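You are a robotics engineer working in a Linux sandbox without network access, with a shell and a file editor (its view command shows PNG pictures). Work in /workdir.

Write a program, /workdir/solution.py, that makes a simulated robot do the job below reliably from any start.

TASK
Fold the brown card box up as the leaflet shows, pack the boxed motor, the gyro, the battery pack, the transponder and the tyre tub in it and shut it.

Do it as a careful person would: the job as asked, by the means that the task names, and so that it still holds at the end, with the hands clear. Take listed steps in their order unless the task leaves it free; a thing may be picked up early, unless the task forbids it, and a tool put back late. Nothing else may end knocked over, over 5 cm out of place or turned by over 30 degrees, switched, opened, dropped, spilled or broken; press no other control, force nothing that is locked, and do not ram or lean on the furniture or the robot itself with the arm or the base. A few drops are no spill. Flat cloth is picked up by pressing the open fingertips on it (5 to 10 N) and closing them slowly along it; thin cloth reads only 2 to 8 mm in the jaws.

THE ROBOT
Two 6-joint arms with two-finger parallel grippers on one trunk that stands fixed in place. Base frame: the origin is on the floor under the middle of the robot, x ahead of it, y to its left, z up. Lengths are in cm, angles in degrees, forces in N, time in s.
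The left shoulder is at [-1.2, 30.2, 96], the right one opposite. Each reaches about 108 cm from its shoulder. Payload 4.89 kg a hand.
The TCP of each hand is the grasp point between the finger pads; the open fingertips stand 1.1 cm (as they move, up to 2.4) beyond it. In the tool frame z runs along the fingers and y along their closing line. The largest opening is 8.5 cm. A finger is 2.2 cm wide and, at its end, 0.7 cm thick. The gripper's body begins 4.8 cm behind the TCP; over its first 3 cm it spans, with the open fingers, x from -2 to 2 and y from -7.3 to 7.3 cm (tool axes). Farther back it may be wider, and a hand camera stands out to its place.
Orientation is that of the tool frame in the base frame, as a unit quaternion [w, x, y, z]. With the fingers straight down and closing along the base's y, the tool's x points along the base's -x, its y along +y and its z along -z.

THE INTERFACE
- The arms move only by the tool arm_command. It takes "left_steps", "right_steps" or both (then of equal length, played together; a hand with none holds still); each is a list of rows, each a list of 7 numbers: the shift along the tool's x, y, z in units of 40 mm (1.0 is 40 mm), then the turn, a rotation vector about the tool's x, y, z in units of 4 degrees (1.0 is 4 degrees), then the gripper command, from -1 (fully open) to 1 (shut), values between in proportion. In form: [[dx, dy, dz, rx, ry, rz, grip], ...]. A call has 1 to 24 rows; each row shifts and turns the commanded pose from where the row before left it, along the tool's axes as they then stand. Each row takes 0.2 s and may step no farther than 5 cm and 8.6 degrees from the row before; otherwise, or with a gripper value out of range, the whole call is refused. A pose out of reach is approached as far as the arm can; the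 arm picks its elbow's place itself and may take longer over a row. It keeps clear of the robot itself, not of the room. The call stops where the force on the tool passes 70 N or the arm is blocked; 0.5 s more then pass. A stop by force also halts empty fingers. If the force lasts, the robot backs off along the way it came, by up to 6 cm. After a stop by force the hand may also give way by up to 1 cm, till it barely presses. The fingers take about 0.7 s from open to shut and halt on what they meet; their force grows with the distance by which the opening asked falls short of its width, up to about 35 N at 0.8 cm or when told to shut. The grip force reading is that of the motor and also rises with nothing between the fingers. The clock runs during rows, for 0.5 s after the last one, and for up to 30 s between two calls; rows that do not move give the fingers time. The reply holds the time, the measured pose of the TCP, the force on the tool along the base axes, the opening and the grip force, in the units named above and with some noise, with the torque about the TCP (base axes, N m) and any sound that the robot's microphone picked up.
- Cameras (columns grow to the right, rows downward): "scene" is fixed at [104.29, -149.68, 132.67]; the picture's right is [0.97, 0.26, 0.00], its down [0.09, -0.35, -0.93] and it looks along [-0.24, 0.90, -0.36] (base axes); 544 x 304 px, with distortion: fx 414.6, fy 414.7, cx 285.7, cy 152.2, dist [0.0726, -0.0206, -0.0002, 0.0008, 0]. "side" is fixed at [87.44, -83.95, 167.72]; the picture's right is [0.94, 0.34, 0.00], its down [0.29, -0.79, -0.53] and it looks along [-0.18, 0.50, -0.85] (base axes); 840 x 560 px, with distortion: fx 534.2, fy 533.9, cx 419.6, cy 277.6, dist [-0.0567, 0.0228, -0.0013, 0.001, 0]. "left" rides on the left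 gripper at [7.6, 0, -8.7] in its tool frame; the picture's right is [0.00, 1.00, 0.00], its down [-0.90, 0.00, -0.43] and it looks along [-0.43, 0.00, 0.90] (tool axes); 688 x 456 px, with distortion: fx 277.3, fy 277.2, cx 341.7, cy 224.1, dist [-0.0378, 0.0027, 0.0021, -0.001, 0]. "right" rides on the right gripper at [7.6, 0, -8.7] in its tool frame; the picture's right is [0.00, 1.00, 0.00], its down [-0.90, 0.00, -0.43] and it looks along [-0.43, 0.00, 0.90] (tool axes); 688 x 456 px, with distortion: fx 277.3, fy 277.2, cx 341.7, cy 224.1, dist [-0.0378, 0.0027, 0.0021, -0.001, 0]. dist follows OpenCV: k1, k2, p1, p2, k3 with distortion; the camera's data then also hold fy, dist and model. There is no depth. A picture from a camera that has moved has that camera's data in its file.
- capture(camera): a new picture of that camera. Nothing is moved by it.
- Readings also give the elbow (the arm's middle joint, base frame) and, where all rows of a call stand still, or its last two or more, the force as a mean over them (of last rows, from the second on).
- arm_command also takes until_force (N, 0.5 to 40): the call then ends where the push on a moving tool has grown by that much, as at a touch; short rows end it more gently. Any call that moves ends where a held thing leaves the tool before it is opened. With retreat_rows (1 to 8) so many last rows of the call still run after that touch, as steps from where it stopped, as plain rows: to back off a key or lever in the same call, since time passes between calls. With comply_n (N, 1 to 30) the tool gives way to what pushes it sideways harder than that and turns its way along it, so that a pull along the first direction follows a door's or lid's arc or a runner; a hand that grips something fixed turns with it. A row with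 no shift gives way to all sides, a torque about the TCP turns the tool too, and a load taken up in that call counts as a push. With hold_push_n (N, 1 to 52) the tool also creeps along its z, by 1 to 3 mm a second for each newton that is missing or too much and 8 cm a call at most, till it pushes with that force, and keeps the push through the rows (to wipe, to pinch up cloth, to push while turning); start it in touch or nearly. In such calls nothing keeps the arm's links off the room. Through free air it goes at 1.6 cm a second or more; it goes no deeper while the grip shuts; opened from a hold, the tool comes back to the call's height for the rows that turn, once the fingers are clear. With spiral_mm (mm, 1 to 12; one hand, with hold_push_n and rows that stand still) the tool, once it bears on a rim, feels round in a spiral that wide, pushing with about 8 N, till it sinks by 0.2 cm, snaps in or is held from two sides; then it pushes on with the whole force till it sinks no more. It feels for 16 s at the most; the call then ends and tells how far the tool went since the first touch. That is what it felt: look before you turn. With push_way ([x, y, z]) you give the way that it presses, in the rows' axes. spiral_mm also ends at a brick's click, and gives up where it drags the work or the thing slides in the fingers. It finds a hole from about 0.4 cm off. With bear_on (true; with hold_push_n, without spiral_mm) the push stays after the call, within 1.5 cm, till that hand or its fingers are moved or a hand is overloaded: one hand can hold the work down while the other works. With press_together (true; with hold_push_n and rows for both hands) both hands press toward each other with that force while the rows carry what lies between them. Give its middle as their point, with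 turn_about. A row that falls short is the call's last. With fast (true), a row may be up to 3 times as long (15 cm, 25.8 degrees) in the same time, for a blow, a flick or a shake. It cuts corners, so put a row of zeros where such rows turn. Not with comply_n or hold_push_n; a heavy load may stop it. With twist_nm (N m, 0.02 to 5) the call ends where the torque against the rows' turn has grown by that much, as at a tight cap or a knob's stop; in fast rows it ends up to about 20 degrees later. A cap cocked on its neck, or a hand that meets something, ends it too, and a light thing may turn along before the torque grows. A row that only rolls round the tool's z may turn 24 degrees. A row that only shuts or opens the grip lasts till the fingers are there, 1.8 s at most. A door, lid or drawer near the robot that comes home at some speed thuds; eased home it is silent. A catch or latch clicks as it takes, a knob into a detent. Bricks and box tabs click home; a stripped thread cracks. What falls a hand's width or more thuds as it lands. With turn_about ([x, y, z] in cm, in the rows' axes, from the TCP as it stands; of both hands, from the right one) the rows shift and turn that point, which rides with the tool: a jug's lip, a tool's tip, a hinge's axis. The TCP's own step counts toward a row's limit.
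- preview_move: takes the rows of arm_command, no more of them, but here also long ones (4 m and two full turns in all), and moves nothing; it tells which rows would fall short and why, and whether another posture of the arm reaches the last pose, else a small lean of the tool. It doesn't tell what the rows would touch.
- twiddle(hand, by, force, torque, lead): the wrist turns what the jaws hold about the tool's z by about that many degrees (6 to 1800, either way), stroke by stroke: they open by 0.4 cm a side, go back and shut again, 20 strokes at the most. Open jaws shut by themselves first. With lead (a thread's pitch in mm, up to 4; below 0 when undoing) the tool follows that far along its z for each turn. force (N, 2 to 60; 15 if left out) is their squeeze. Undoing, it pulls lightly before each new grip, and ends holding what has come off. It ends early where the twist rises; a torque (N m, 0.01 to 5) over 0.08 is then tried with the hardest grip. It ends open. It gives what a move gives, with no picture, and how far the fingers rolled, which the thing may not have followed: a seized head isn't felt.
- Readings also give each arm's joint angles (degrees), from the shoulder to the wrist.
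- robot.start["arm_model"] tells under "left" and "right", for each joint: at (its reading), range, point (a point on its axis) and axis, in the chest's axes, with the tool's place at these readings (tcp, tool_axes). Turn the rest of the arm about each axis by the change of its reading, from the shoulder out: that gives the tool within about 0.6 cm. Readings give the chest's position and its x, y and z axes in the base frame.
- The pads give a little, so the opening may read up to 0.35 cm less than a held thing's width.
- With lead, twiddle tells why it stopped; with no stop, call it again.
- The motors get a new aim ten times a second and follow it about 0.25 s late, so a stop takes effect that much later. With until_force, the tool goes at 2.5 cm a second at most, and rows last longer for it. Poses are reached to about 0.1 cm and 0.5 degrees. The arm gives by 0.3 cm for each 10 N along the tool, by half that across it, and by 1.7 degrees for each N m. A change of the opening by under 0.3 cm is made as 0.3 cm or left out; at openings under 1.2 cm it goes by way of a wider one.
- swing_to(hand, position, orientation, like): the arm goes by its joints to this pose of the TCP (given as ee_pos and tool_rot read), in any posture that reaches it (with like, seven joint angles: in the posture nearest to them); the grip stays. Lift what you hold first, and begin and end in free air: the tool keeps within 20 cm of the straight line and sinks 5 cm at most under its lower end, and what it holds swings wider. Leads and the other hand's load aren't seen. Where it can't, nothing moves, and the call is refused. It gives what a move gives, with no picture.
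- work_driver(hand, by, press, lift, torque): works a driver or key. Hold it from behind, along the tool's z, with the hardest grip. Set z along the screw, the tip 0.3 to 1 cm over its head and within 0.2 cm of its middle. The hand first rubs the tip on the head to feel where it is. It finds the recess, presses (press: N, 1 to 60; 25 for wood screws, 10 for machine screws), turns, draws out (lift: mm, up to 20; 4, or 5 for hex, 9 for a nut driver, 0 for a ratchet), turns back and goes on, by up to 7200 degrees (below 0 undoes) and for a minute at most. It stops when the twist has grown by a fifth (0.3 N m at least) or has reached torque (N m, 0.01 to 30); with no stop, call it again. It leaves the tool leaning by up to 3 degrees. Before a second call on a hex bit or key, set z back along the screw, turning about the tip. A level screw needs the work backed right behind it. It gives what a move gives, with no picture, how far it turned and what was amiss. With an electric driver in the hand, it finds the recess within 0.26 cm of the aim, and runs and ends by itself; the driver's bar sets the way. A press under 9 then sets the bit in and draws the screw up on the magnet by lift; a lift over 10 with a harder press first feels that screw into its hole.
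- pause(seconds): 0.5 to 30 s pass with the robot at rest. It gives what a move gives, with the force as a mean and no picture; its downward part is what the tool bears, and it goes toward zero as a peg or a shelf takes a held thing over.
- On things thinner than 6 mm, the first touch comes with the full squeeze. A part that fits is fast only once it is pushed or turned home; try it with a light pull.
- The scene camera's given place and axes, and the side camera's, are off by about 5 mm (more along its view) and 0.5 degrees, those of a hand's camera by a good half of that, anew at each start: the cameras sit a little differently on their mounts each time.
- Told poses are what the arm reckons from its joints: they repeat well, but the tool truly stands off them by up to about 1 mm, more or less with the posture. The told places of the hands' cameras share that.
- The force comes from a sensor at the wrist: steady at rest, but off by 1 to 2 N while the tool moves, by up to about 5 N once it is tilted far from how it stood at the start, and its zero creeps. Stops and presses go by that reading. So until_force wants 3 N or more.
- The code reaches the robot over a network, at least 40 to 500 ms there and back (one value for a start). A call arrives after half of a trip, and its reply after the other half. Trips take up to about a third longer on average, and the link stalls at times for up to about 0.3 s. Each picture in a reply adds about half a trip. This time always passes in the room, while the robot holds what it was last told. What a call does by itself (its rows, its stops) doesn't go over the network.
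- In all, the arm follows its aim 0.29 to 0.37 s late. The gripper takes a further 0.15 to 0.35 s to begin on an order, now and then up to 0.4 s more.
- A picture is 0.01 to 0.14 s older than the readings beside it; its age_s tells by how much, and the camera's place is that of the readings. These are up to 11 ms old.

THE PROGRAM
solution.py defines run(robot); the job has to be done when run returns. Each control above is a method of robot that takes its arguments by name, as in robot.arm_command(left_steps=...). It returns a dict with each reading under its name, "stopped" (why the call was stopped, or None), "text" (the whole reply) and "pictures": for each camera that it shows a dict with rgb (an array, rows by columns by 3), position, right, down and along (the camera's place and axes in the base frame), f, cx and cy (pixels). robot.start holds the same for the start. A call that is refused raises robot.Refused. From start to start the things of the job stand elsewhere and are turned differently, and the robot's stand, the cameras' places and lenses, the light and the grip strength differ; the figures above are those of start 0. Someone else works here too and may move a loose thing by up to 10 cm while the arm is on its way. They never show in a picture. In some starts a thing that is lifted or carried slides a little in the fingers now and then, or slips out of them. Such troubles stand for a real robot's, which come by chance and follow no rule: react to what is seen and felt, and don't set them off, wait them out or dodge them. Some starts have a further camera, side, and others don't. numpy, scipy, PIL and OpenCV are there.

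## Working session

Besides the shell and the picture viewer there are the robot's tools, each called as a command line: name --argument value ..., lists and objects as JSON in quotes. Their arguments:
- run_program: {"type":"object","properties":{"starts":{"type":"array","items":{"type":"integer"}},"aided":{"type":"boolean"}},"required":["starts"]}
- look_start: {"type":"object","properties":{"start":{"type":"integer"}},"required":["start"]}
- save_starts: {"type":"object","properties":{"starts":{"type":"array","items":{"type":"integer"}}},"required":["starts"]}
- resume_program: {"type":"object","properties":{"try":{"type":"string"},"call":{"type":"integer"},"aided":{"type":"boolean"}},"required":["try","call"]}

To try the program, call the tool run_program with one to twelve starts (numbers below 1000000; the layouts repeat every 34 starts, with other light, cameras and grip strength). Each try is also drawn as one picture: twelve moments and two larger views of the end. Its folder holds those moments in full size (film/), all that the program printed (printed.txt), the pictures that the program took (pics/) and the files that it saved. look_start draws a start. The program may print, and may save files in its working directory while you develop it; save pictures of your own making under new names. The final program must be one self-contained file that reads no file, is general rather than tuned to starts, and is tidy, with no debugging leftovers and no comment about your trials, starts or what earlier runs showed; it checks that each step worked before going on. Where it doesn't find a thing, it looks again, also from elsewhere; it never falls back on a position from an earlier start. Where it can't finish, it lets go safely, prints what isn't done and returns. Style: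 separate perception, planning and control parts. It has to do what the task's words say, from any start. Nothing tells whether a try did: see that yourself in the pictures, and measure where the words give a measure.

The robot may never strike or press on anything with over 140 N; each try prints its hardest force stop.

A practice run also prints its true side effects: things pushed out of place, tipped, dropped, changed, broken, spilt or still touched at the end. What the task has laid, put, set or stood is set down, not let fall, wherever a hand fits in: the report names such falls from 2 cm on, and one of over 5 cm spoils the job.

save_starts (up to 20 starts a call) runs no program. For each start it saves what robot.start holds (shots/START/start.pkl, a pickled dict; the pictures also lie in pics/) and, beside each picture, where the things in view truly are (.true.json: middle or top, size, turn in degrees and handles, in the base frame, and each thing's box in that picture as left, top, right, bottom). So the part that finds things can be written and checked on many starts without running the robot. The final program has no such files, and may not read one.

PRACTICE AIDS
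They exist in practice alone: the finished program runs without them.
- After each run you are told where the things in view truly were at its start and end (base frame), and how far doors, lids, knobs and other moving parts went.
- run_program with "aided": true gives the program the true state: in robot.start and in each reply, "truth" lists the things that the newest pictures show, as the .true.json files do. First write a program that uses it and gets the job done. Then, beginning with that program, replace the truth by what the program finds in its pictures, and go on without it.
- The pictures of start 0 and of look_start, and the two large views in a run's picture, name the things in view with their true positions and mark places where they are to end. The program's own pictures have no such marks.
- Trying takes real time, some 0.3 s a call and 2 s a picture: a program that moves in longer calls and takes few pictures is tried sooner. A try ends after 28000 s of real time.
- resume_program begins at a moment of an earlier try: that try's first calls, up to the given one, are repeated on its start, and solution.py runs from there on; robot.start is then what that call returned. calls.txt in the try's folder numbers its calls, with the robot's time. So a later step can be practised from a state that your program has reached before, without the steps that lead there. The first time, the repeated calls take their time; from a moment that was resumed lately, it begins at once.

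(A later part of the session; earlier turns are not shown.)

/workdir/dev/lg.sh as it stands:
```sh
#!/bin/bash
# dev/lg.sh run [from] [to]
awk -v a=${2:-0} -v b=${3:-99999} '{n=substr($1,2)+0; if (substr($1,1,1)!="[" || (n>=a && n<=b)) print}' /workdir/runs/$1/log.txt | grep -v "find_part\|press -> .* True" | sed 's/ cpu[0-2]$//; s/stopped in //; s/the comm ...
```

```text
truly, at the end (base frame, cm): brown card box middle [76.1, -24.9, 74.1], turned 35.0 degrees; boxed motor middle [76.3, -27.8, 75.5], turned 126.0 degrees; brown card box inside top [76.0, -24.7, 74.3], turned 35.0 degrees; gyro middle [80.6, -24.7, 75.3], turned -55.0 degrees; battery pack middle [77.3, -19.9, 75.5], turned -55.0 degrees; transponder middle [72.9, -22.7, 75.3], turned -54.0 degrees; tyre tub middle [70.6, -27.9, 75.4], turned 164.0 degrees; brown card box lid middle [75.7, -24.3, 79.0], turned to 94.2 degrees (shut 90.0, open 0.0); brown card box wall top middle [80.2, -30.7, 79.3], turned to 90.0 degrees (shut 90.0, open 0.0); brown card box right lid wing middle [83.2, -19.3, 77.1], turned to 95.6 degrees (shut 90.0, open 0.0); brown card box right side middle [84.0, -19.3, 76.7], turned to 89.8 degrees (shut 90.0, open 0.0); brown card box right front ear middle [85.7, -26.8, 76.7], turned to 89.6 degrees (shut 90.0, open 0.0); brown card box right back ear middle [77.5, -15.2, 76.7], turned to 89.5 degrees (shut 90.0, open 0.0); brown card box lid flap middle [79.8, -30.0, 76.7], turned to 84.1 degrees (shut 90.0, open 0.0); brown card box inner wall middle [80.0, -30.4, 76.7], turned to 90.5 degrees (shut 90.0, open 0.0); brown card box front wall middle [80.4, -30.9, 76.7], turned to 89.5 degrees (shut 90.0, open 0.0)
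truly, parts that move: brown card box lid flap turns from 90 (shut) to 0 (open) degrees: 0 at the start, 0 to 93.8 on the way, 84.1 at the end; brown card box left side turns from 90 (shut) to 0 (open) degrees: 0 at the start, 0 to 147.9 on the way, 89.6 at the end; brown card box left lid wing turns from 90 (shut) to 0 (open) degrees: 0 at the start, 0 to 164.8 on the way, 95 at the end; brown card box left back ear turns from 90 (shut) to 0 (open) degrees: 0 at the start, -41.6 to 164 on the way, 89.5 at the end; brown card box lid turns from 90 (shut) to 0 (open) degrees: 0 at the start, -0.6 to 94.2 on the way, 94.2 at the end; brown card box left front ear turns from 90 (shut) to 0 (open) degrees: -0 at the start, -41.7 to 164.8 on the way, 89.6 at the end; brown card box right lid wing turns from 90 (shut) to 0 (open) degrees: 0 at the start, 0 to 166.9 on the way, 95.6 at the end; brown card box back wall turns from 90 (shut) to 0 (open) degrees: -0 at the start, -0.2 to 90.6 on the way, 87.7 at the end
[133] Mishap: the card has not stayed as it should on trying to fold the right side up.
[531] The box is folded, packed and shut.

start 629: the program ran to its end; ended at 1609 s after 549 calls; force stops 0; side effects: none; picture: runs/107_start629/film.png
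truly, at the start (base frame, cm): brown card box middle [75.2, -32.9, 74.1], turned 33.0 degrees; boxed motor middle [99.2, -54.2, 75.2], turned 11.0 degrees; brown card box inside top [75.1, -32.8, 74.3], turned 33.0 degrees; gyro middle [93.6, -51.1, 75.0], turned -140.0 degrees; battery pack middle [102.3, -41.0, 75.2], turned 4.0 degrees; transponder middle [49.2, -0.2, 75.0], turned 107.0 degrees; tyre tub middle [45.7, -11.0, 75.1], turned 73.0 degrees; brown card box lid flap middle [59.8, -9.0, 74.1], turned to 0.0 degrees (shut 90.0, open 0.0); brown card box lid middle [64.7, -16.6, 74.1], turned to 0.0 degrees (shut 90.0, open 0.0); brown card box right lid wing middle [73.9, -10.3, 74.1], turned to 0.0 degrees (shut 90.0, open 0.0); brown card box left lid wing middle [55.2, -22.4, 74.1], turned to 0.0 degrees (shut 90.0, open 0.0); card box leaflet middle [89.8, -9.1, 88.5], turned -45.0 degrees; brown card box back wall middle [69.8, -24.5, 74.1], turned to -0.0 degrees (shut 90.0, open 0.0); brown card box right back ear middle [80.1, -18.0, 74.1], turned to 0.0 degrees (shut 90.0, open 0.0); brown card box left back ear middle [59.6, -31.2, 74.1], turned to 0.0 degrees (shut 90.0, open 0.0); brown card box right side middle [85.5, -26.3, 74.1], turned to 0.0 degrees (shut 90.0, open 0.0)
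truly, at the end (base frame, cm): brown card box middle [65.2, -28.6, 74.1], turned 43.0 degrees; boxed motor middle [65.7, -30.6, 75.5], turned -47.0 degrees; brown card box inside top [65.1, -28.4, 74.3], turned 43.0 degrees; gyro middle [65.5, -22.8, 75.3], turned 133.0 degrees; battery pack middle [69.5, -27.0, 75.5], turned -48.0 degrees; transponder middle [61.3, -26.3, 75.3], turned 133.0 degrees; tyre tub middle [60.1, -31.8, 75.4], turned 60.0 degrees; brown card box lid middle [64.7, -28.1, 78.9], turned to 94.5 degrees (shut 90.0, open 0.0); brown card box wall top middle [70.0, -33.8, 79.3], turned to 89.7 degrees (shut 90.0, open 0.0); brown card box right lid wing middle [71.5, -22.1, 77.0], turned to 95.5 degrees (shut 90.0, open 0.0); brown card box right side middle [72.3, -22.0, 76.7], turned to 89.7 degrees (shut 90.0, open 0.0); brown card box right back ear middle [65.4, -18.8, 76.7], turned to 90.1 degrees (shut 90.0, open 0.0); brown card box back wall middle [60.1, -23.1, 76.7], turned to 88.1 degrees (shut 90.0, open 0.0); brown card box right front ear middle [74.9, -29.2, 76.7], turned to 89.6 degrees (shut 90.0, open 0.0); brown card box inner wall middle [69.8, -33.5, 76.7], turned to 90.4 degrees (shut 90.0, open 0.0); brown card box lid flap middle [69.5, -33.2, 76.5], turned to 84.3 degrees (shut 90.0, open 0.0)
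truly, parts that move: brown card box lid flap turns from 90 (shut) to 0 (open) degrees: 0 at the start, 0 to 93.8 on the way, 84.3 at the end; brown card box lid turns from 90 (shut) to 0 (open) degrees: 0 at the start, -0.7 to 94.5 on the way, 94.5 at the end; brown card box right lid wing turns from 90 (shut) to 0 (open) degrees: 0 at the start, 0 to 166.6 on the way, 95.5 at the end; brown card box left lid wing turns from 90 (shut) to 0 (open) degrees: 0 at the start, 0 to 165.4 on the way, 95.3 at the end; brown card box back wall turns from 90 (shut) to 0 (open) degrees: -0 at the start, -0.2 to 90.6 on the way, 88.1 at the end; brown card box right back ear turns from 90 (shut) to 0 (open) degrees: 0 at the start, -36.6 to 167.8 on the way, 90.1 at the end; brown card box left back ear turns from 90 (shut) to 0 (open) degrees: 0 at the start, -38.3 to 164.1 on the way, 89.5 at the end; brown card box right side turns from 90 (shut) to 0 (open) degrees: 0 at the start, 0 to 146.7 on the way, 89.7 at the end
[394] Mishap: the fingers met something beside the gyro.
[406] Mishap: the fingers met something beside the gyro.
[418] Mishap: the fingers met something beside the gyro.
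[430] Mishap: the fingers met something beside the gyro.
[549] The box is folded, packed and shut.

start 630: the program ran to its end; ended at 1593 s after 512 calls; force stops 0; side effects: none; picture: runs/107_start630/film.png
truly, at the start (base frame, cm): brown card box middle [74.6, -30.8, 74.1], turned 62.0 degrees; boxed motor middle [100.8, -51.9, 75.2], turned -164.0 degrees; brown card box inside top [74.4, -30.7, 74.3], turned 62.0 degrees; gyro middle [91.8, -59.4, 75.0], turned 176.0 degrees; battery pack middle [83.4, -53.2, 75.2], turned 149.0 degrees; transponder middle [63.0, -0.2, 75.0], turned -23.0 degrees; tyre tub middle [55.2, 5.7, 75.1], turned -63.0 degrees; brown card box right lid wing middle [62.4, -11.7, 74.1], turned to 0.0 degrees (shut 90.0, open 0.0); card box leaflet middle [88.9, -8.6, 88.5], turned -44.0 degrees; brown card box right back ear middle [71.5, -15.3, 74.1], turned to 0.0 degrees (shut 90.0, open 0.0); brown card box left back ear middle [60.1, -36.9, 74.1], turned to 0.0 degrees (shut 90.0, open 0.0); brown card box left side middle [68.8, -41.6, 74.1], turned to 0.0 degrees (shut 90.0, open 0.0); brown card box left lid wing middle [51.9, -31.3, 74.1], turned to 0.0 degrees (shut 90.0, open 0.0); brown card box lid flap middle [49.5, -17.4, 74.1], turned to 0.0 degrees (shut 90.0, open 0.0); brown card box lid middle [57.4, -21.7, 74.1], turned to -0.0 degrees (shut 90.0, open 0.0); brown card box right side middle [80.3, -20.0, 74.1], turned to 0.0 degrees (shut 90.0, open 0.0)
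truly, at the end (base frame, cm): brown card box middle [67.7, -28.9, 74.1], turned 47.0 degrees; boxed motor middle [68.5, -31.5, 75.5], turned 137.0 degrees; brown card box inside top [67.6, -28.8, 74.3], turned 47.0 degrees; gyro middle [72.3, -27.8, 75.3], turned 137.0 degrees; battery pack middle [68.1, -23.6, 75.5], turned 137.0 degrees; transponder middle [64.5, -27.4, 75.3], turned -43.0 degrees; tyre tub middle [63.5, -32.9, 75.4], turned -67.0 degrees; brown card box lid middle [67.2, -28.5, 79.0], turned to 94.5 degrees (shut 90.0, open 0.0); brown card box wall top middle [72.9, -33.8, 79.3], turned to 88.4 degrees (shut 90.0, open 0.0); brown card box right lid wing middle [73.6, -22.0, 77.0], turned to 95.8 degrees (shut 90.0, open 0.0); brown card box right side middle [74.3, -21.9, 76.7], turned to 89.6 degrees (shut 90.0, open 0.0); brown card box right back ear middle [67.2, -19.1, 76.7], turned to 89.5 degrees (shut 90.0, open 0.0); brown card box back wall middle [62.3, -23.8, 76.7], turned to 87.7 degrees (shut 90.0, open 0.0); brown card box right front ear middle [77.5, -28.9, 76.7], turned to 89.6 degrees (shut 90.0, open 0.0); brown card box lid flap middle [72.4, -33.3, 76.6], turned to 83.8 degrees (shut 90.0, open 0.0); brown card box inner wall middle [72.7, -33.6, 76.8], turned to 92.0 degrees (shut 90.0, open 0.0)
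truly, parts that move: brown card box right lid wing turns from 90 (shut) to 0 (open) degrees: 0 at the start, 0 to 166.7 on the way, 95.8 at the end; brown card box right back ear turns from 90 (shut) to 0 (open) degrees: 0 at the start, -36.1 to 165.9 on the way, 89.5 at the end; brown card box left back ear turns from 90 (shut) to 0 (open) degrees: 0 at the start, -44.2 to 163.9 on the way, 89.5 at the end; brown card box left side turns from 90 (shut) to 0 (open) degrees: 0 at the start, -0.1 to 148.4 on the way, 89.7 at the end; brown card box left lid wing turns from 90 (shut) to 0 (open) degrees: 0 at the start, 0 to 167.1 on the way, 96 at the end; brown card box lid flap turns from 90 (shut) to 0 (open) degrees: 0 at the start, 0 to 94.5 on the way, 83.8 at the end; brown card box lid turns from 90 (shut) to 0 (open) degrees: -0 at the start, -0.6 to 94.5 on the way, 94.5 at the end; brown card box right side turns from 90 (shut) to 0 (open) degrees: 0 at the start, 0 to 146.7 on the way, 89.6 at the end
[14] Mishap: the fingers did not close on the transponder.
[512] The box is folded, packed and shut.

start 631: the program ran to its end; ended at 1464 s after 509 calls; force stops 0; side effects: none; picture: runs/107_start631/film.png
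truly, at the start (base frame, cm): brown card box middle [75.8, -30.0, 74.1], turned 61.0 degrees; boxed motor middle [102.7, -35.4, 75.2], turned 176.0 degrees; brown card box inside top [75.7, -30.0, 74.3], turned 61.0 degrees; gyro middle [96.8, -44.0, 75.0], turned -163.0 degrees; battery pack middle [93.1, -62.6, 75.2], turned 104.0 degrees; transponder middle [55.4, -4.1, 75.0], turned 96.0 degrees; tyre tub middle [46.4, -11.8, 75.1], turned -28.0 degrees; brown card box right lid wing middle [63.9, -10.7, 74.1], turned to 0.0 degrees (shut 90.0, open 0.0); brown card box left back ear middle [61.2, -35.9, 74.1], turned to 0.0 degrees (shut 90.0, open 0.0); brown card box left lid wing middle [53.1, -30.2, 74.1], turned to 0.0 degrees (shut 90.0, open 0.0); brown card box lid flap middle [50.9, -16.3, 74.1], turned to 0.0 degrees (shut 90.0, open 0.0); brown card box lid middle [58.8, -20.6, 74.1], turned to 0.0 degrees (shut 90.0, open 0.0); brown card box left side middle [69.9, -40.7, 74.1], turned to 0.0 degrees (shut 90.0, open 0.0); brown card box right back ear middle [73.0, -14.6, 74.1], turned to 0.0 degrees (shut 90.0, open 0.0); card box leaflet middle [89.8, -9.1, 88.5], turned -45.0 degrees; brown card box back wall middle [67.1, -25.2, 74.1], turned to -0.0 degrees (shut 90.0, open 0.0)
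truly, at the end (base frame, cm): brown card box middle [68.9, -30.6, 74.1], turned 46.0 degrees; boxed motor middle [73.5, -29.0, 75.5], turned 136.0 degrees; brown card box inside top [68.7, -30.4, 74.3], turned 46.0 degrees; gyro middle [69.5, -25.1, 75.3], turned 136.0 degrees; battery pack middle [70.2, -33.1, 75.5], turned 136.0 degrees; transponder middle [65.8, -29.1, 75.3], turned 136.0 degrees; tyre tub middle [64.5, -34.6, 75.4], turned 13.0 degrees; brown card box lid middle [68.4, -30.1, 78.9], turned to 94.6 degrees (shut 90.0, open 0.0); brown card box left lid wing middle [62.3, -36.7, 77.0], turned to 96.1 degrees (shut 90.0, open 0.0); brown card box wall top middle [74.0, -35.5, 79.3], turned to 89.0 degrees (shut 90.0, open 0.0); brown card box left side middle [62.2, -37.5, 76.7], turned to 89.7 degrees (shut 90.0, open 0.0); brown card box left back ear middle [59.0, -30.6, 76.7], turned to 89.5 degrees (shut 90.0, open 0.0); brown card box back wall middle [63.4, -25.4, 76.7], turned to 87.9 degrees (shut 90.0, open 0.0); brown card box left front ear middle [69.3, -40.3, 76.7], turned to 89.6 degrees (shut 90.0, open 0.0); brown card box inner wall middle [73.7, -35.2, 76.8], turned to 91.3 degrees (shut 90.0, open 0.0); brown card box lid flap middle [73.4, -34.9, 76.5], turned to 84.0 degrees (shut 90.0, open 0.0)
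truly, parts that move: brown card box right lid wing turns from 90 (shut) to 0 (open) degrees: 0 at the start, 0 to 166.5 on the way, 95.8 at the end; brown card box left back ear turns from 90 (shut) to 0 (open) degrees: 0 at the start, -43.1 to 163.8 on the way, 89.5 at the end; brown card box left lid wing turns from 90 (shut) to 0 (open) degrees: 0 at the start, 0 to 167.2 on the way, 96.1 at the end; brown card box lid flap turns from 90 (shut) to 0 (open) degrees: 0 at the start, 0 to 95.3 on the way, 84 at the end; brown card box lid turns from 90 (shut) to 0 (open) degrees: 0 at the start, -0.6 to 94.6 on the way, 94.6 at the end; brown card box left side turns from 90 (shut) to 0 (open) degrees: 0 at the start, -0.1 to 148.1 on the way, 89.7 at the end; brown card box right back ear turns from 90 (shut) to 0 (open) degrees: 0 at the start, -30.7 to 166.8 on the way, 89.5 at the end; brown card box back wall turns from 90 (shut) to 0 (open) degrees: -0 at the start, -0.2 to 90.6 on the way, 87.9 at the end
[25] Mishap: the part slipped out of the fingers.
[509] The box is folded, packed and shut.

start 632: the program ran to its end; ended at 1572 s after 557 calls; force stops 0; side effects: none; picture: runs/107_start632/film.png
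truly, at the start (base frame, cm): brown card box middle [74.8, -27.6, 74.1], turned -135.0 degrees; boxed motor middle [111.5, -31.9, 75.2], turned 161.0 degrees; brown card box inside top [74.9, -27.7, 74.3], turned -135.0 degrees; gyro middle [103.0, -57.4, 75.0], turned -35.0 degrees; battery pack middle [111.4, -44.3, 75.2], turned 177.0 degrees; transponder middle [44.2, -3.4, 75.0], turned 112.0 degrees; tyre tub middle [55.9, -12.4, 75.1], turned -160.0 degrees; brown card box right side middle [66.2, -36.3, 74.1], turned to 0.0 degrees (shut 90.0, open 0.0); brown card box right front ear middle [59.1, -29.3, 74.1], turned to -0.0 degrees (shut 90.0, open 0.0); brown card box right back ear middle [73.3, -43.2, 74.1], turned to 0.0 degrees (shut 90.0, open 0.0); brown card box inner wall middle [63.6, -16.6, 74.1], turned to -0.0 degrees (shut 90.0, open 0.0); brown card box left front ear middle [76.2, -11.9, 74.1], turned to -0.0 degrees (shut 90.0, open 0.0); brown card box wall top middle [65.6, -18.6, 74.1], turned to -0.0 degrees (shut 90.0, open 0.0); card box leaflet middle [89.7, -11.2, 88.5], turned -40.0 degrees; brown card box front wall middle [67.7, -20.6, 74.1], turned to -0.0 degrees (shut 90.0, open 0.0); brown card box right lid wing middle [81.0, -49.4, 74.1], turned to 0.0 degrees (shut 90.0, open 0.0)
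truly, at the end (base frame, cm): brown card box middle [55.0, -18.6, 74.1], turned -134.0 degrees; boxed motor middle [50.2, -19.8, 75.5], turned 136.0 degrees; brown card box inside top [55.1, -18.7, 74.3], turned -134.0 degrees; gyro middle [58.3, -19.8, 75.3], turned -43.0 degrees; battery pack middle [54.0, -16.0, 75.5], turned -44.0 degrees; transponder middle [54.5, -24.0, 75.3], turned 136.0 degrees; tyre tub middle [58.6, -14.2, 75.4], turned -155.0 degrees; brown card box lid middle [55.5, -19.1, 79.0], turned to 94.6 degrees (shut 90.0, open 0.0); brown card box left lid wing middle [61.6, -12.5, 77.0], turned to 95.8 degrees (shut 90.0, open 0.0); brown card box wall top middle [49.9, -13.7, 79.3], turned to 88.1 degrees (shut 90.0, open 0.0); brown card box left side middle [61.7, -11.7, 76.7], turned to 90.4 degrees (shut 90.0, open 0.0); brown card box left back ear middle [64.8, -18.7, 76.7], turned to 89.5 degrees (shut 90.0, open 0.0); brown card box back wall middle [60.4, -23.8, 76.7], turned to 87.7 degrees (shut 90.0, open 0.0); brown card box left front ear middle [54.5, -8.9, 76.7], turned to 89.6 degrees (shut 90.0, open 0.0); brown card box inner wall middle [50.1, -13.9, 76.8], turned to 92.3 degrees (shut 90.0, open 0.0); brown card box lid flap middle [50.4, -14.2, 76.6], turned to 83.7 degrees (shut 90.0, open 0.0)
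truly, parts that move: brown card box right side turns from 90 (shut) to 0 (open) degrees: 0 at the start, 0 to 146.7 on the way, 90.4 at the end; brown card box right front ear turns from 90 (shut) to 0 (open) degrees: -0 at the start, -38.9 to 165.4 on the way, 89.6 at the end; brown card box right back ear turns from 90 (shut) to 0 (open) degrees: 0 at the start, -38.8 to 165.4 on the way, 89.5 at the end; brown card box inner wall turns from 90 (shut) to 0 (open) degrees: -0 at the start, -0 to 109 on the way, 92.3 at the end; brown card box left front ear turns from 90 (shut) to 0 (open) degrees: -0 at the start, -43.8 to 163.5 on the way, 89.6 at the end; brown card box wall top turns from 90 (shut) to 0 (open) degrees: -0 at the start, -0 to 144.5 on the way, 88.1 at the end; brown card box front wall turns from 90 (shut) to 0 (open) degrees: -0 at the start, -0.2 to 90.5 on the way, 89.5 at the end; brown card box right lid wing turns from 90 (shut) to 0 (open) degrees: 0 at the start, 0 to 167.3 on the way, 96 at the end
[447] Mishap: the gyro does not lie as it seemed to.
[464] Mishap: the part slipped out of the fingers.
[557] The box is folded, packed and shut.
```

```bash
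cd /workdir; cat src/h_job.py src/f_planning_places.py
```

```text
# ======================================================================================
# The job
# ======================================================================================

TRIES = 8
WIDE_VIEWS = [(25, 22), (72, 22)]
CLOSE_VIEWS = [(86, 32), (14, 32), (86, 12), (14, 12), (50, 14)]


class Job:
    """Keeps what is known of the box and the parts, and takes the steps one by one."""

    def __init__(self, robot):
        self.arms = Arms(robot)
        self.first_pictures = [Picture(camera, shot) for camera, shot in robot.start["pictures"].items() if camera != "side"]
        self.hands = Hands(self.arms, find_room(self.first_pictures))
        self.mounts, self.warmths = {}, {}
        self.box, self.loose, self.offered, self.tidied = None, {}, set(), set()
        self.attempt, self.confirmations = 0, 0
        self.steps = [*FOLDING, *CLOSING]

    @property
    def room(self):
        return self.hands.room

    def loose_blocks(self, without=None):
        return [part.block(place) for part, place in self.loose.items() if part != without]

    def about(self, without=None):
        """The blocks that the box and the parts take up."""
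        return self.loose_blocks(without) + (self.box.blocks() + self.box.load_blocks(without) if self.box else [])

    def unpacked(self):
        return [part for part in PARTS if not self.box or part not in self.box.load]

    def place_of(self, part):
        return self.box.place @ self.box.load[part] if part in self.box.load else self.loose.get(part)

    def book(self, part, place, overhang=0.4):
        """Notes that the part is at this place: packed if it lies well inside the folded box, or else loose."""
        inside = np.linalg.inv(self.box.place) @ place
        self.box.load.pop(part, None)
        self.loose.pop(part, None)
        if self.box.is_locked and stowage_room(part, inside) > -overhang:
            self.box.load[part] = shifted(inside, (CARD - inside[2, 3]) * Z)
        else:
            self.loose[part] = shifted(place, (self.room.top - place[2, 3]) * Z)

    def left_undone(self):
        return ([step.title for step in self.steps if step in FOLDING] + [f"pack the {part.name}" for part in self.unpacked()]
                + [step.title for step in self.steps if step in CLOSING])

    def do_all(self):
        self.persist(self.settle_in)
        while self.steps[0] in FOLDING:
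            self.persist(self.fold)
        self.persist(self.sweep_near)
        self.persist(lambda: self.make_room(self.steps))
        for _ in range(5 * len(PARTS)):
            if not self.persist(self.pack_next):
                break
        if self.unpacked():
            raise Trouble("the parts do not go into the box")
        while self.steps:
            self.persist(self.fold)

    def persist(self, action):
        """Does the action; after a mishap, draws back, looks the table over and tries again."""
        self.confirmations = 0
        for self.attempt in range(TRIES):
            try:
                if self.attempt or self.box is None:
                    self.survey()
                return action()
            except (Trouble, ValueError) as trouble:
                print(f"Mishap: {trouble}.")
                self.hands.withdraw()
        raise Trouble(f"no success in {TRIES} tries")

    # ---- looking -----------------------------------------------------------------------

    def look(self, camera):
        return Picture(camera, self.arms.look(camera), self.mounts.get(camera, np.eye(4)), self.warmths.get(camera))

    def view(self, target, distance, **options):
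        """A list with a picture of the target from about this distance; empty if no camera gets there."""
        blocks = self.about() + [block(self.room.table, (0, 0, 0), (Room.LENGTH, Room.DEPTH, 3))]
        hand = self.hands.go_to_view(target, distance, blocks, **options)
        return [self.look(hand)] if hand else []

    def view_box(self, distance=40.0, **options):
        dots = self.box.dots()
        return self.view((dots.min(0) + dots.max(0)) / 2, distance, **options)

    def survey(self):
        """Looks the table over for the leaflet, the box and the loose parts, and looks closer while one is missing."""
        table = self.room.table
        pictures = [picture for spot in WIDE_VIEWS for picture in self.view(carry(table, (*spot, 0)), 52, wide=table[:3, 0])]
        pictures = pictures or [self.look(hand) for hand in HANDS]
        if self.box is None:
            self.hands.room = find_room(self.first_pictures + pictures)
        else:
            self.room.leaflet = find_leaflet(pictures, table)
        last, box, sought = self.box, None, list(PARTS) if self.unpacked() else []
        for spot in [*CLOSE_VIEWS, None]:
            box = box or find_box(pictures, self.room, self.box)
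            if box and self.box is None:
                box, _ = calibrate([picture for picture in self.first_pictures if picture.camera in HANDS] + pictures,
                                   self.room, box, self.mounts)
            if box:
                self.box = box
                sought = [part for part in sought if not self.sight(part, pictures, 1.0)]
            missing = [part.name for part in self.unpacked() if part in sought] if box else ["box"]
            if not missing:
                self.confirmations = self.confirmations + 1 if last and gap(last.place, box.place)[0] < 0.8 else 0
                return self.inspect() if self.box.load and self.steps[0] is RAISING else None
            if spot:
                pictures += self.view(carry(table, (*spot, 0)), 36)
        raise Trouble("cannot find the " + " and the ".join(missing))

    def inspect(self):
        """Takes a closer look at the open box and at what lies in it."""
        pictures = self.view(carry(self.box.place, 4 * Y), 30.0)
        self.box = track_box(pictures, self.room, self.box) or self.box
        for part in list(self.box.load):
            self.sight(part, pictures)

    def sight(self, part, pictures, tolerance=0.0):
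        """Books the part where the pictures show it, unless that is within tolerance; returns whether they show it."""
        seen, known = find_part(pictures, self.room, self.box, part, part in self.offered), self.place_of(part)
        if seen is not None and known is not None:
            seen = part.matched(seen, known)
        if seen is not None and (known is None or not is_near(seen, known, tolerance, 12 * tolerance)):
            self.book(part, seen)
        return seen is not None

    def locate(self, part, hand):
        """The part's place as this hand sees it, or else as it is seen from elsewhere."""
        if not (self.sight(part, [self.look(hand)])
                or self.sight(part, self.view(self.place_of(part)[:3, 3], 26.0, unlike=[self.arms.place(hand)]))):
            raise Trouble(f"the {part.name} is not in sight")
        return self.place_of(part)

    def check_place(self, hand):
        """A glance from where the hand is; it is overruled once two surveys running have found the box in its place."""
        if self.confirmations < 2 and has_moved(self.look(hand), self.room, self.box, self.loose_blocks()):
            raise Trouble("the box is not where it was")

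    def check_fold(self, step, outcomes):
        """Sees where the box stands now, and that the panel rests where it should; with more looks if in doubt."""
        self.box, pictures, stands = self.box.folded(step.result), [], []
        middle = (self.box.dots().mean(0) + carry(self.box.motions()[step.panel], PANELS[step.panel].dots).mean(0)) / 2
        for looks, distance in enumerate((35.0, 30.0, 32.0)[:step.looks + 1], 1):
            for picture in self.view(middle, distance, wide=self.box.place[:3, 1], unlike=stands):
                pictures.append(picture)
                stands.append(self.arms.place(picture.camera))
            seen = self.box.folded(fold_state(pictures, self.room, self.box, step.panel, outcomes))
            box = track_box(pictures, self.room, seen) or find_box(pictures, self.room, seen) or find_box(
                pictures, self.room, self.box)
            if box:
                self.box = self.box.at(box.place)
                seen = self.box.folded(fold_state(pictures, self.room, self.box, step.panel, outcomes))
                if step.is_done(seen.folds) and looks >= step.looks:
                    self.box = seen
                    return
        self.box = seen
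        raise Trouble(f"the card has not stayed as it should on trying to {step.title}" if box else "the box is not in sight")

    # ---- making room -------------------------------------------------------------------

    def settle_in(self):
        """Brings the blank to where it can be folded, and has each camera see it from two sides to learn its error."""
        self.make_room(self.steps)
        pictures = []
        for hand in HANDS:
            pictures += self.view_box(38.0, hands=[hand])
            pictures += self.view_box(27.0, hands=[hand], unlike=[self.arms.place(hand)])
        self.box, seen = calibrate(pictures, self.room, self.box, self.mounts)
        if not seen:
            raise Trouble("the box is not where it was")
        self.warmths = usual_warmths(pictures, self.room)

    def make_room(self, steps):
        """Slides the box to where the steps can be done, or as many as possible, and takes the parts out of the way."""
        counts = sorted({len(steps), max(1, len(steps) - 1), 1})[::-1] if self.attempt < TRIES // 2 else [1]
        plans = (plan_place(self.room, self.box, steps[:count]) for count in counts)
        goal, taken = next(filter(None, plans), (None, None))
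        if goal is None:
            raise Trouble(f"no place on the table leaves room to {steps[0].title}")
        for _ in range(6):
            if is_near(self.box.place, goal, 1.0, 2.5):
                break
            route = plan_route(self.room, self.box, goal)
            slide = plan_slide(self.room, self.box, route)
            if slide is None:
                raise Trouble("no hand can slide the box")
            self.clear_away(joined(taken, slide.balls), card_balls(self.box, route))
            self.slide(slide)
        self.clear_away(taken, card_balls(self.box, [self.box.place]))

    def in_the_way(self, part, taken):
        return room_around(self.loose[part][:3, 3], taken)[0] < 0.3

    def clear_away(self, work, card):
        """Parks the parts that lie where the hands will work, or that the card would come up to."""
        for part, place in list(self.loose.items()):
            now, nearest = (room_around(place[:3, 3], (card[0][:count], card[1]))[0] for count in (1, None))
            if self.in_the_way(part, work) or nearest < min(now - 0.7, 1.0):
                goals = self.parking_places(part, place[:3, 3], joined(work, card))
                if not self.move_part(plan_transfers(self.room, part, place, goals, self.about(part), rough=True)):
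                    raise Trouble(f"the {part.name} cannot be taken out of the way")

    def parking_places(self, part, near, taken):
        return parking_places(self.room, self.loose[part], near, taken, [place for each, place in self.loose.items() if each != part])

    def slide(self, slide):
        hand, (_, *path, above) = slide.hand, slide.path
        self.hands.bring(hand, slide.path, self.about(), slide.balls)
        self.check_place(hand)
        if self.box.is_locked:
            self.hands.carry_box(hand, path)
            motion = path[-1].place @ np.linalg.inv(path[0].place)
        else:
            self.hands.drag(hand, path, SLIDE_FORCE, step=1.5)
            motion = pose((path[-1].place - path[0].place)[:3, 3])
        self.box = self.box.at(motion @ self.box.place)
        self.arms.follow(hand, [above], step=2.5)
        box = find_box(self.view_box(), self.room, self.box)
        if box is None:
            raise Trouble("the box is not seen after it was slid")
        self.box = box

    # ---- folding -----------------------------------------------------------------------

    def take_up(self, step):
        """Holds the card down, and brings the other hand to the start of the step's path."""
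        team = plan_step(self.room, self.box, step)
        is_awkward = self.box.is_locked and is_at_rim(self.room, self.box.place[None], step)[0]
        if team is None or is_awkward or any(self.in_the_way(part, team.balls) for part in self.loose):
            self.make_room(self.steps)
            team = plan_step(self.room, self.box, step)
        if team is None:
            raise Trouble(f"the hands have no room to {step.title}")
        holder, hold = other(team.hand), team.hold.moved(self.box.place)
        opening = placed(step.path[:2], self.box.place, team.rolled)
        self.hands.bring(holder, [hold.shifted(HOLD_APPROACH * Z), hold], self.about())
        self.check_place(holder)
        self.hands.take_hold(holder, hold, HOLD_FORCES[step.held])
        if not self.hands.try_travel(team.hand, opening[0], self.about()):
            raise Trouble(f"the {team.hand} arm has no free way")
        self.check_place(team.hand)
        self.arms.follow(team.hand, opening, step=2.5, wait=2)
        self.arms.settle(team.hand)
        return team

    def fold(self):
        step = self.steps[0]
        raised = self.box.folds.get(step.panel, 0)
        work = step.again if step.again and raised > 35 else step
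        team, place, outcomes = self.take_up(work), self.box.place, step.outcomes
        try:
            if work.crease and raised < 12:
                place, stayed = self.hands.lift_edge(team.hand, work.crease, place, team.rolled, work.press, self.attempt)
                if work.pinch and not stayed:
                    raise Trouble("the edge slipped off the finger")
            stroke = placed(work.stroke if work.crease else work.stroke[2:], place, team.rolled)
            self.arms.follow(team.hand, stroke, step=work.pace, angle=3, wait=2)
            pinch, rocking = (placed(path, place, team.rolled) for path in (work.pinch, rocking_stroke()))
            if pinch and self.hands.pinch_home(team.hand, pinch, rocking):
                outcomes = [step.result]
            if team.together:
                self.hands.work_together({hand: placed(path, place) for hand, path in team.together.items()})
        except Trouble as trouble:
            print(f"Mishap: {trouble}.")
            self.hands.withdraw()
        self.check_fold(step, outcomes)
        self.steps.pop(0)

    # ---- packing -----------------------------------------------------------------------

    def move_part(self, transfers):
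        """Does the first of the transfers for which the hand has a free way; returns whether there was one."""
        hitches = Counter()
        for transfer in transfers:
            if hitches[transfer.hand] < 3 and self.hands.reach(transfer.hand, transfer.approach() + transfer.carriage(), self.about()):
< truncated lines 286-458 >
...to the goal, drawn away from the leaflet on the way if need be.

    Card that is slid by pressing on it turns only while it moves, so it goes to and fro if the way is short.
    """
    along, back = room.table[:3, :2].T
    missing = abs(finger_turn(box.place, goal)) / 1.5 - gap(box.place, goal)[0]
    strokes = 0 if box.is_locked else int(max(0.0, missing) / 10 + 0.8)
    shares = np.linspace(0, 1, 4 * max(strokes, 2) + 1)
    sway = np.copysign(3.0, (goal - box.place)[:3, 3] @ along) * sin(360 * strokes * shares)
    routes = [np.array([shifted(blend(box.place, goal, share), aside * along - detour * sin(180 * share ** 0.6) * back)
                        for share, aside in zip(shares, sway)]) for detour in (0, 3, 6)]
    return max(routes, key=lambda route: min(clear_of_fixtures(room, box, route[1:]).min(), 1.0)
               - 9 * (not lies_safely(room, route[1:]).all()))


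def slide_paths(box, route):
    """Paths of a hand that takes the box along the route: by its front wall, or else by pressing on its floor."""
    if box.is_locked:
        grip = FRONT_CREASE.pad((0.15, 2.8), 0, 1.0).opened(3.0)
        return [[(grip.rolled() if rolled else grip).moved(place) for place in route] for rolled in (False, True)]
    angles = np.linspace(-0.5, 0.5, len(route)) * finger_turn(route[0], route[-1])
    return [[fingertip_at(place[:3, 3] + CARD * Z, -Z, turn(Z, start + angle) @ box.place[:3, 0], OPEN)
             for place, angle in zip(route, angles)] for start in range(0, 360, 180 if box.folds else 45)]


def plan_slide(room, box, route):
    """The sweep of the hand that slides the box, from above its start to above its end, or None."""
    sweeps = [sweep_of(room, hand, [path[0].shifted(HOLD_APPROACH * Z), *path, path[-1].shifted(HOLD_APPROACH * Z)])
              for path in slide_paths(box, route) for hand in HANDS]
    return max((sweep for sweep in sweeps if sweep and sweep.room > LEAST_ROOM), key=lambda sweep: sweep.room, default=None)


def card_balls(box, places):
    """Balls that cover the card at these places."""
    dots = box.at(np.eye(4)).dots()
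    return np.array([carry(place, dots) for place in places]), np.full(len(dots), 1.5)


def room_around(points, taken):
    """How far a part at each of the points would keep from the space taken."""
    points, (centres, radii) = np.reshape(points, (-1, 1, 3)) + Z, joined(taken)
    low = centres[0, :, 2] - radii < points[..., 2].max() + 8
    return ball_clearance((points, np.array([PART_REACH])), (centres[:, low], radii[low]))


def parking_places(room, start, near, taken, others):
    """Free places on the table, with their costs, near a point; the best are those that a hand reaches straight down."""
    spots = carry(room.table, list(itertools.product(np.arange(5.0, 96, 2), np.arange(5.0, 46, 2), [0])))
    free = np.minimum(room_around(spots, taken), block_clearance((spots[:, None], PART_REACH), room.fixtures()))
    for place in others:
        free = np.minimum(free, np.linalg.norm(spots - place[:3, 3], axis=1) - 2 * PART_REACH)
    upright = np.array([pose(spot) for spot in spots])
    ease, leaning = (np.min([ease_of(room, upright, [fingertip_at(up * Z, along, closing, 5.0) for up in (0.5, 9)])
                             for closing in (X, Y)], 0) for along in (-Z, 0.6 * X - Z))
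    costs = (np.linalg.norm(spots - near, axis=1) / 25 - np.minimum(free, 5.0)
             + np.where(ease > LEAST_ROOM, -0.3 * np.minimum(ease, 3.0), 4.0))
    picked = []
    for index in np.argsort(costs):
        if free[index] > 1.5 and max(ease[index], leaning[index]) > LEAST_ROOM and len(picked) < 12 and all(
                np.linalg.norm(spots[index] - spots[earlier]) > 4 for earlier in picked):
            picked.append(index)
    return [(costs[index] + abs(angle) / 200, pose(spots[index], turn(Z, angle) @ start[:3, :3]))
            for index in picked for angle in range(-135, 181, 45)]


def stowage_room(part, place):
    """How far a part at this place in the box's frame keeps from where the wings and the flap come down."""
    points = carry(place, part.waist)[:, :2]
    return min((points - STOWAGE[0]).min(), (STOWAGE[1] - points).min())


def off_slot(part, place):
    """How far a part at this place in the box's frame is off the slots, which leave room for all."""
    if part.is_round:
        return np.linalg.norm(place[:2, 3] - ROUND_SLOT)
    return np.linalg.norm(place[:2, 3] - SLOTS, axis=1).min() + 2 * abs(place[0, 0])


def slot_places(room, box, part, leeway):
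    """Places in the box for a part, within leeway of a slot, with their costs; those by the side wall go first."""
    others = box.at(np.eye(4)).load_blocks(without=part)
    spots = [*SLOTS, ROUND_SLOT, *itertools.product(np.arange(-6.2, 6.3, 0.4), np.arange(-3.9, 5.2, 0.6))]
    choices = []
    for spot, angle in itertools.product(spots, (90,) if part.is_round else (90, 0)):
        place = pose((*spot, CARD), turn(Z, angle))
        free = min(stowage_room(part, place) + 0.4, block_clearance((carry(place, part.waist)[None], 0.0), others)[0])
        if off_slot(part, place) < leeway and free > 0.6 and room.inside(carry(box.place, place[:3, 3])) > 0.5:
            choices.append((off_slot(part, place) - 4 * min(free, 1.0) + 1.5 * (spot[0] < 1.5), place))
    picked = []
    for cost, place in sorted(choices, key=lambda choice: choice[0]):
        if len(picked) < 14 and not any(is_near(place, earlier, 1.5, 45) for _, earlier in picked):
            picked.append((cost, place))
    return [(cost, box.place @ place @ pose(np.zeros(3), turn(Z, angle)))
            for cost, place in picked for angle in range(0, 360, 30 if part.is_round else 180)]


def grasp_on(part, angle, lean, depth=np.inf):
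    """The fingers close along angle, and reach no farther than depth beyond the part's near end."""
    closing, ahead = heading(angle), np.copysign(1, lean) * heading(angle + 90)
    half_length = part.size[0 if abs(sin(angle)) > 0.7 else 1] / 2
    reach, lean = min(0.8 * abs(sin(lean)), depth - half_length), abs(lean)
    sides = part.waist[part.waist @ ahead < reach + 2.6] @ closing
    tip = reach * ahead + (sides.min() + sides.max()) / 2 * closing + (0.75 + 0.8 * sin(lean)) * Z
    return fingertip_at(tip, ahead * sin(lean) - Z * cos(lean), closing, np.ptp(sides))


def grasps_on(part, rough=False):
    """The ways to hold a part, in its frame, with their costs; rough ones reach farther, but may turn it."""
    angles = range(0, 360, 30 if part.is_round else 90)
    grasps = [(abs(lean) / 30, grasp_on(part, angle, lean)) for angle in angles for lean in (0, 15, -15, 30, -30, 44, -44, 56, -56)]
    for angle, twist, lean, depth in itertools.product(angles, (0, 12, -12, 24, -24), (44, -44, 56, -56), (2.0, 1.3)):
        if rough and not (part.is_round and (twist or depth < 2)):
            grasps.append((5 - depth + abs(twist) / 12 + abs(lean) / 30, grasp_on(part, angle + twist, lean, depth)))
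    return [(cost + (grasp.width > part.size[1] + 1), grasp) for cost, grasp in grasps]


@dataclass
class Transfer:
    """A hand's grasp on a part, in the part's frame, and how it takes the part from start to goal."""
    part: Part
    hand: str
    grasp: Waypoint
    spare: float
    start: np.ndarray
    goal: np.ndarray
    height: float = 0.0

    def approach(self):
        around = self.grasp.moved(self.start).opened(self.grasp.width + self.spare)
        return [around.drawn_back(4.0).shifted(5 * Z), around.drawn_back(1.0).shifted(2.5 * Z), around]

    def carriage(self):
        ends = [self.grasp.moved(place) for place in (self.start, self.goal)]
        return [ends[0], *(end.shifted(self.height * Z) for end in ends), ends[1]]

    def retreat(self):
        loose = self.grasp.moved(self.goal).opened(self.grasp.width + 0.9)
        return [loose, loose.shifted(HOLD_APPROACH * Z)]


def plan_transfers(room, part, start, goals, blocks, rough=False):
    """Yields ways to take the part from start to one of the goals, which come with costs; the cheapest first."""
    def passes_over(transfer):
        corners = carry(np.linalg.inv(transfer.grasp.place), part.corners)
        high = np.array([carry(point.place, corners) for point in refined(transfer.carriage()[1:3], 1.0, 12)])
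        return block_clearance((high, 0.0), blocks + room.fixtures()).min() > 1.8

    choices = []
    for hand, (cost, grasp) in itertools.product(HANDS, grasps_on(part, rough) if goals else []):
        takes = (Transfer(part, hand, grasp, spare, start, start) for spare in (2.6, 1.4))
        take = next((take for take in takes if is_clear(room, hand, take.approach(), blocks)), None)
        if take:
            ends = joints_for(hand, [goal @ grasp.place for _, goal in goals])
            choices += [(cost - take.spare / 2 + more + gap(start, goal)[1] / 300, replace(take, goal=goal))
                        for (more, goal), end in zip(goals, ends) if np.isfinite(end).all()]
    for _, transfer in sorted(choices, key=lambda choice: choice[0])[:1500]:
        if is_clear(room, transfer.hand, transfer.retreat(), blocks):
            lifts = filter(passes_over, (replace(transfer, height=height) for height in (5.0, 8.5, 13.0, 18.0)))
            yield from itertools.islice((lift for lift in lifts if is_clear(room, lift.hand, lift.carriage(), blocks)), 1)


def corrected(room, transfer, seen, blocks):
    """The transfer made to begin where the part is seen, as nearly as the arm can follow; or None."""
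    starts = (seen, pose(seen[:3, 3], transfer.start[:3, :3]), transfer.start)
    for start in starts if is_near(seen, transfer.start, 2.0, 20.0) else ():
        change = replace(transfer, start=start)
        if is_near(start, seen, 0.5, 9.0) and is_clear(room, change.hand, change.approach() + change.carriage(), blocks, 0.4):
            return change
    return None


def plan_fetchings(room, part, start, stops, goals, blocks):
    """Yields ways to take the part to one of the stops, from which it can then be taken on to one of the goals."""
    leads_on = {}
    for transfer in plan_transfers(room, part, start, stops if goals else [], blocks, rough=True):
        stop = transfer.goal[:3, 3 if part.is_round else slice(4)].tobytes()
        if stop not in leads_on:
            leads_on[stop] = next(plan_transfers(room, part, transfer.goal, goals, blocks), None)
        if leads_on[stop]:
            yield transfer


def homeward(room, place):
    """The bearing from a place to the front half of the table's middle."""
    return bearing(carry(room.table, (Room.LENGTH / 2, 10, 0)) - place[:3, 3])


def can_take(room, part, place):
    """Whether a hand could get its fingers round the part, if it lay alone."""
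    takes = (Transfer(part, hand, grasp, 1.4, place, place) for _, grasp in grasps_on(part, rough=True) for hand in HANDS)
    return any(is_clear(room, take.hand, take.approach(), []) for take in takes)


def touches_on(room, hand, point):
    """The poses in which the hand best presses on a far point with the edge of its shut fingers, with their costs."""
    ways = bearing(SHOULDER[hand] - point) + np.arange(-92, 93, 4)
    touches = [standing_on(point - (FINGER_THICKNESS if roll % 180 else PAD_HALF_WIDTH) * cos(lean) * heading(way), lean, way, roll)
               for lean, way, roll in itertools.product(range(32, 69, 6), ways, range(0, 360, 90))]
    joints = joints_for(hand, [touch.place for touch in touches], slack=0.5)
    fine = np.flatnonzero(np.isfinite(joints[:, 0]))
    rooms = room.clearance(arm_balls(hand, joints[fine], 0.0)) if len(fine) else []
    choices = [(-min(least, 2.0) - min(joints[index, 2], 20) / 15, touches[index]) for index, least in zip(fine, rooms) if least > 0]
    return sorted(choices, key=lambda choice: choice[0])[:6]


def plan_drag(room, part, start, blocks, most_tipping=np.inf):
    """A hand and the path on which its fingertips press on the part and draw it nearer, or None.

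    The part tips if the push of the fingers meets the table outside its foot; tipping is by how much it does.
    """
    half, ways, choices = np.array(part.size[:2]) / 2, [], []
    for aside in range(-90, 91, 15):
        way = heading(homeward(room, start) + aside)
        end = shifted(start, DRAG_LENGTH * way)
        if block_clearance((carry(end, part.waist)[None], 0.0), blocks + room.fixtures())[0] > 1.0:
            ways.append((-1.5 * (can_take(room, part, end) + cos(aside)), way))
    for hand, side in itertools.product(HANDS, itertools.product((-1, 0, 1), repeat=2)):
        spot = (half - 0.7) * side / (np.hypot(*side) if part.is_round and any(side) else 1)
        touches = touches_on(room, hand, carry(start, (*spot, part.size[2])))
        for (cost, touch), (more, way) in itertools.product(touches, ways):
            tipping = np.max(np.abs(spot + TABLE_FRICTION * part.size[2] * (way @ start[:3, :2])) - half)
            if tipping < most_tipping:
                choices.append((cost + more + 3 * max(tipping, -0.7), hand, touch, DRAG_LENGTH * way))
    for _, hand, touch, way in sorted(choices, key=lambda choice: choice[0]):
        path = [touch.drawn_back(3.0).shifted(4 * Z), touch.shifted(Z), touch, touch.shifted(way), touch.shifted(way + 4 * Z)]
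        if is_clear(room, hand, path, blocks, slack=0.5):
            return hand, path
    return None


def is_in_reach(room, part, place):
    """Whether a hand could take the part or draw it nearer without tipping it, if it lay alone."""
    return can_take(room, part, place) or bool(plan_drag(room, part, place, [], most_tipping=-0.4))


def plan_sweeping(room, box, start, blocks):
    """How a hand lifts the empty box, tilts it, sweeps a far part nearer with one wing and sets it back; or None."""
    raised, shares = shifted(box.place, SWEEP_HEIGHT * Z), np.linspace(0, 1, 9)
    for aside, sign, roll, pitch, detour in itertools.product(
            sorted(range(-70, 71, 5), key=abs), SIDES.values(), (35, 45, 55), (16, 12, 8), (6, 12, 18)):
        push = heading(homeward(room, start) + aside)
        tilt = frame(Z, np.cross(Z, sign * push)) @ turn(Y, sign * roll) @ turn(X, -pitch)
        behind = pose(start[:3, 3] - (PART_REACH + 2.5) * push + 0.8 * Z - tilt @ (sign * WING_X, WING_MIDDLE + 1.5, 0), tilt)
        swept = shifted(behind, SWEEP_LENGTH * turn(Z, -np.clip(aside, -20, 20)) @ push)
        flight = np.array([*(shifted(blend(raised, shifted(behind, SWEEP_HEIGHT * Z), share),
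                                     -detour * sin(180 * share) * room.table[:3, 1]) for share in shares),
                           behind, blend(behind, swept, 0.5), swept])
        card = card_balls(box, flight)
        if clear_of_fixtures(room, box, flight).min() > 1.8 and block_clearance(card, blocks).min() > -1.0:
            slide = plan_slide(room, box, [box.place, *flight, *flight[-2::-1], box.place])
            if slide and slide.room > 1.5:
                return replace(slide, balls=joined(slide.balls, card))
    return None
```

```bash
cd /workdir; W=170 dev/lg.sh 107_start624 395 480
```

```text
[402 1305s] fold_state -> {flap: 58} n1 truth {right lid wing: 96, right back ear: 94, left back ear: 94, lid flap: 56, right side: 90, left lid wing: 97, wall top: 84}
[402 1305s] fold_state -> {flap: 56} n1 truth {right lid wing: 96, right back ear: 94, left back ear: 94, lid flap: 56, right side: 90, left lid wing: 97, wall top: 84}
[402 1305s] check_fold -> boxerr [0.17 0.28] 0.3
[402 1305s] plan_place -> 2 steps (46.4,10.2,86) cpu7
[404 1323s] carry_out ======== gyro right lean 0 h8.5 (80.6,10.7,93) > (43.3,14.6,176) {}
[408 1334s] grip -> right 0.0 got 3.19
[409 1339s] STOP row 19 (right hand): the held thing left the tool; {right: ([-0.,  1., -0.])}
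[410 1342s] carry_out TROUBLE the part slipped out of the fingers
[410 1342s] PRINT Mishap: the part slipped out of the fingers.
[417 1360s] survey -> boxerr [-0.12 -1.33] 0.5 at (44.8,10.6,86) boxed motor err [-0.18 -0.15] -0; battery pack err [0.1  0.16] 4; transponder err [-0.01  0.33] 5; tyre t
[418 1366s] carry_out ======== gyro right lean 0 h8.5 (57.9,13.1,143) > (41.7,15.0,176) {}
[422 1377s] grip -> right 0.0 got 3.17
[424 1384s] STOP row 5 (right hand): the force on the tool changed by as much as was asked; {right: ([ 0.,  1., -1.])}
[427 1396s] STOP row 9 (right hand): the force on the tool changed by as much as was asked; {right: ([-0.,  1.,  0.])}
[428 1398s] grip -> right 4.2 got 4.16
[429 1401s] carry_out TROUBLE the part cannot be set down in its place
[429 1401s] PRINT Mishap: the part cannot be set down in its place.
[446 1456s] survey -> boxerr [-0.06 -1.37] 0.5 at (44.8,10.8,86) boxed motor err [-0.18 -0.15] -0; battery pack err [0.1  0.16] 4; transponder err [-0.01  0.33] 5; tyre t
[447 1461s] carry_out ======== gyro right lean 0 h8.5 (58.1,12.9,146) > (41.8,15.1,176) {}
[451 1472s] grip -> right 0.0 got 3.17
[453 1480s] STOP row 5 (right hand): the force on the tool changed by as much as was asked; {right: ([0., 1., 1.])}
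[456 1491s] STOP row 8 (right hand): the force on the tool changed by as much as was asked; {right: ([-0.,  1.,  0.])}
[457 1493s] grip -> right 4.2 got 4.16
[458 1496s] carry_out TROUBLE the part cannot be set down in its place
[458 1496s] PRINT Mishap: the part cannot be set down in its place.
[465 1515s] survey -> boxerr [-0.06 -1.46] 0.5 at (44.7,10.8,86) boxed motor err [-0.18 -0.15] -0; battery pack err [0.1  0.16] 4; transponder err [-0.01  0.33] 5; tyre t
[466 1521s] carry_out ======== gyro right lean 0 h8.5 (58.4,12.6,165) > (41.7,15.2,176) {}
[470 1532s] grip -> right 0.0 got 3.17
[472 1539s] STOP row 5 (right hand): the force on the tool changed by as much as was asked; {right: ([0., 1., 0.])}
[475 1550s] STOP row 9 (right hand): the force on the tool changed by as much as was asked; {right: ([0., 1., 1.])}
[476 1553s] grip -> right 4.2 got 4.16
[477 1555s] carry_out TROUBLE the part cannot be set down in its place
[477 1555s] PRINT Mishap: the part cannot be set down in its place.
```

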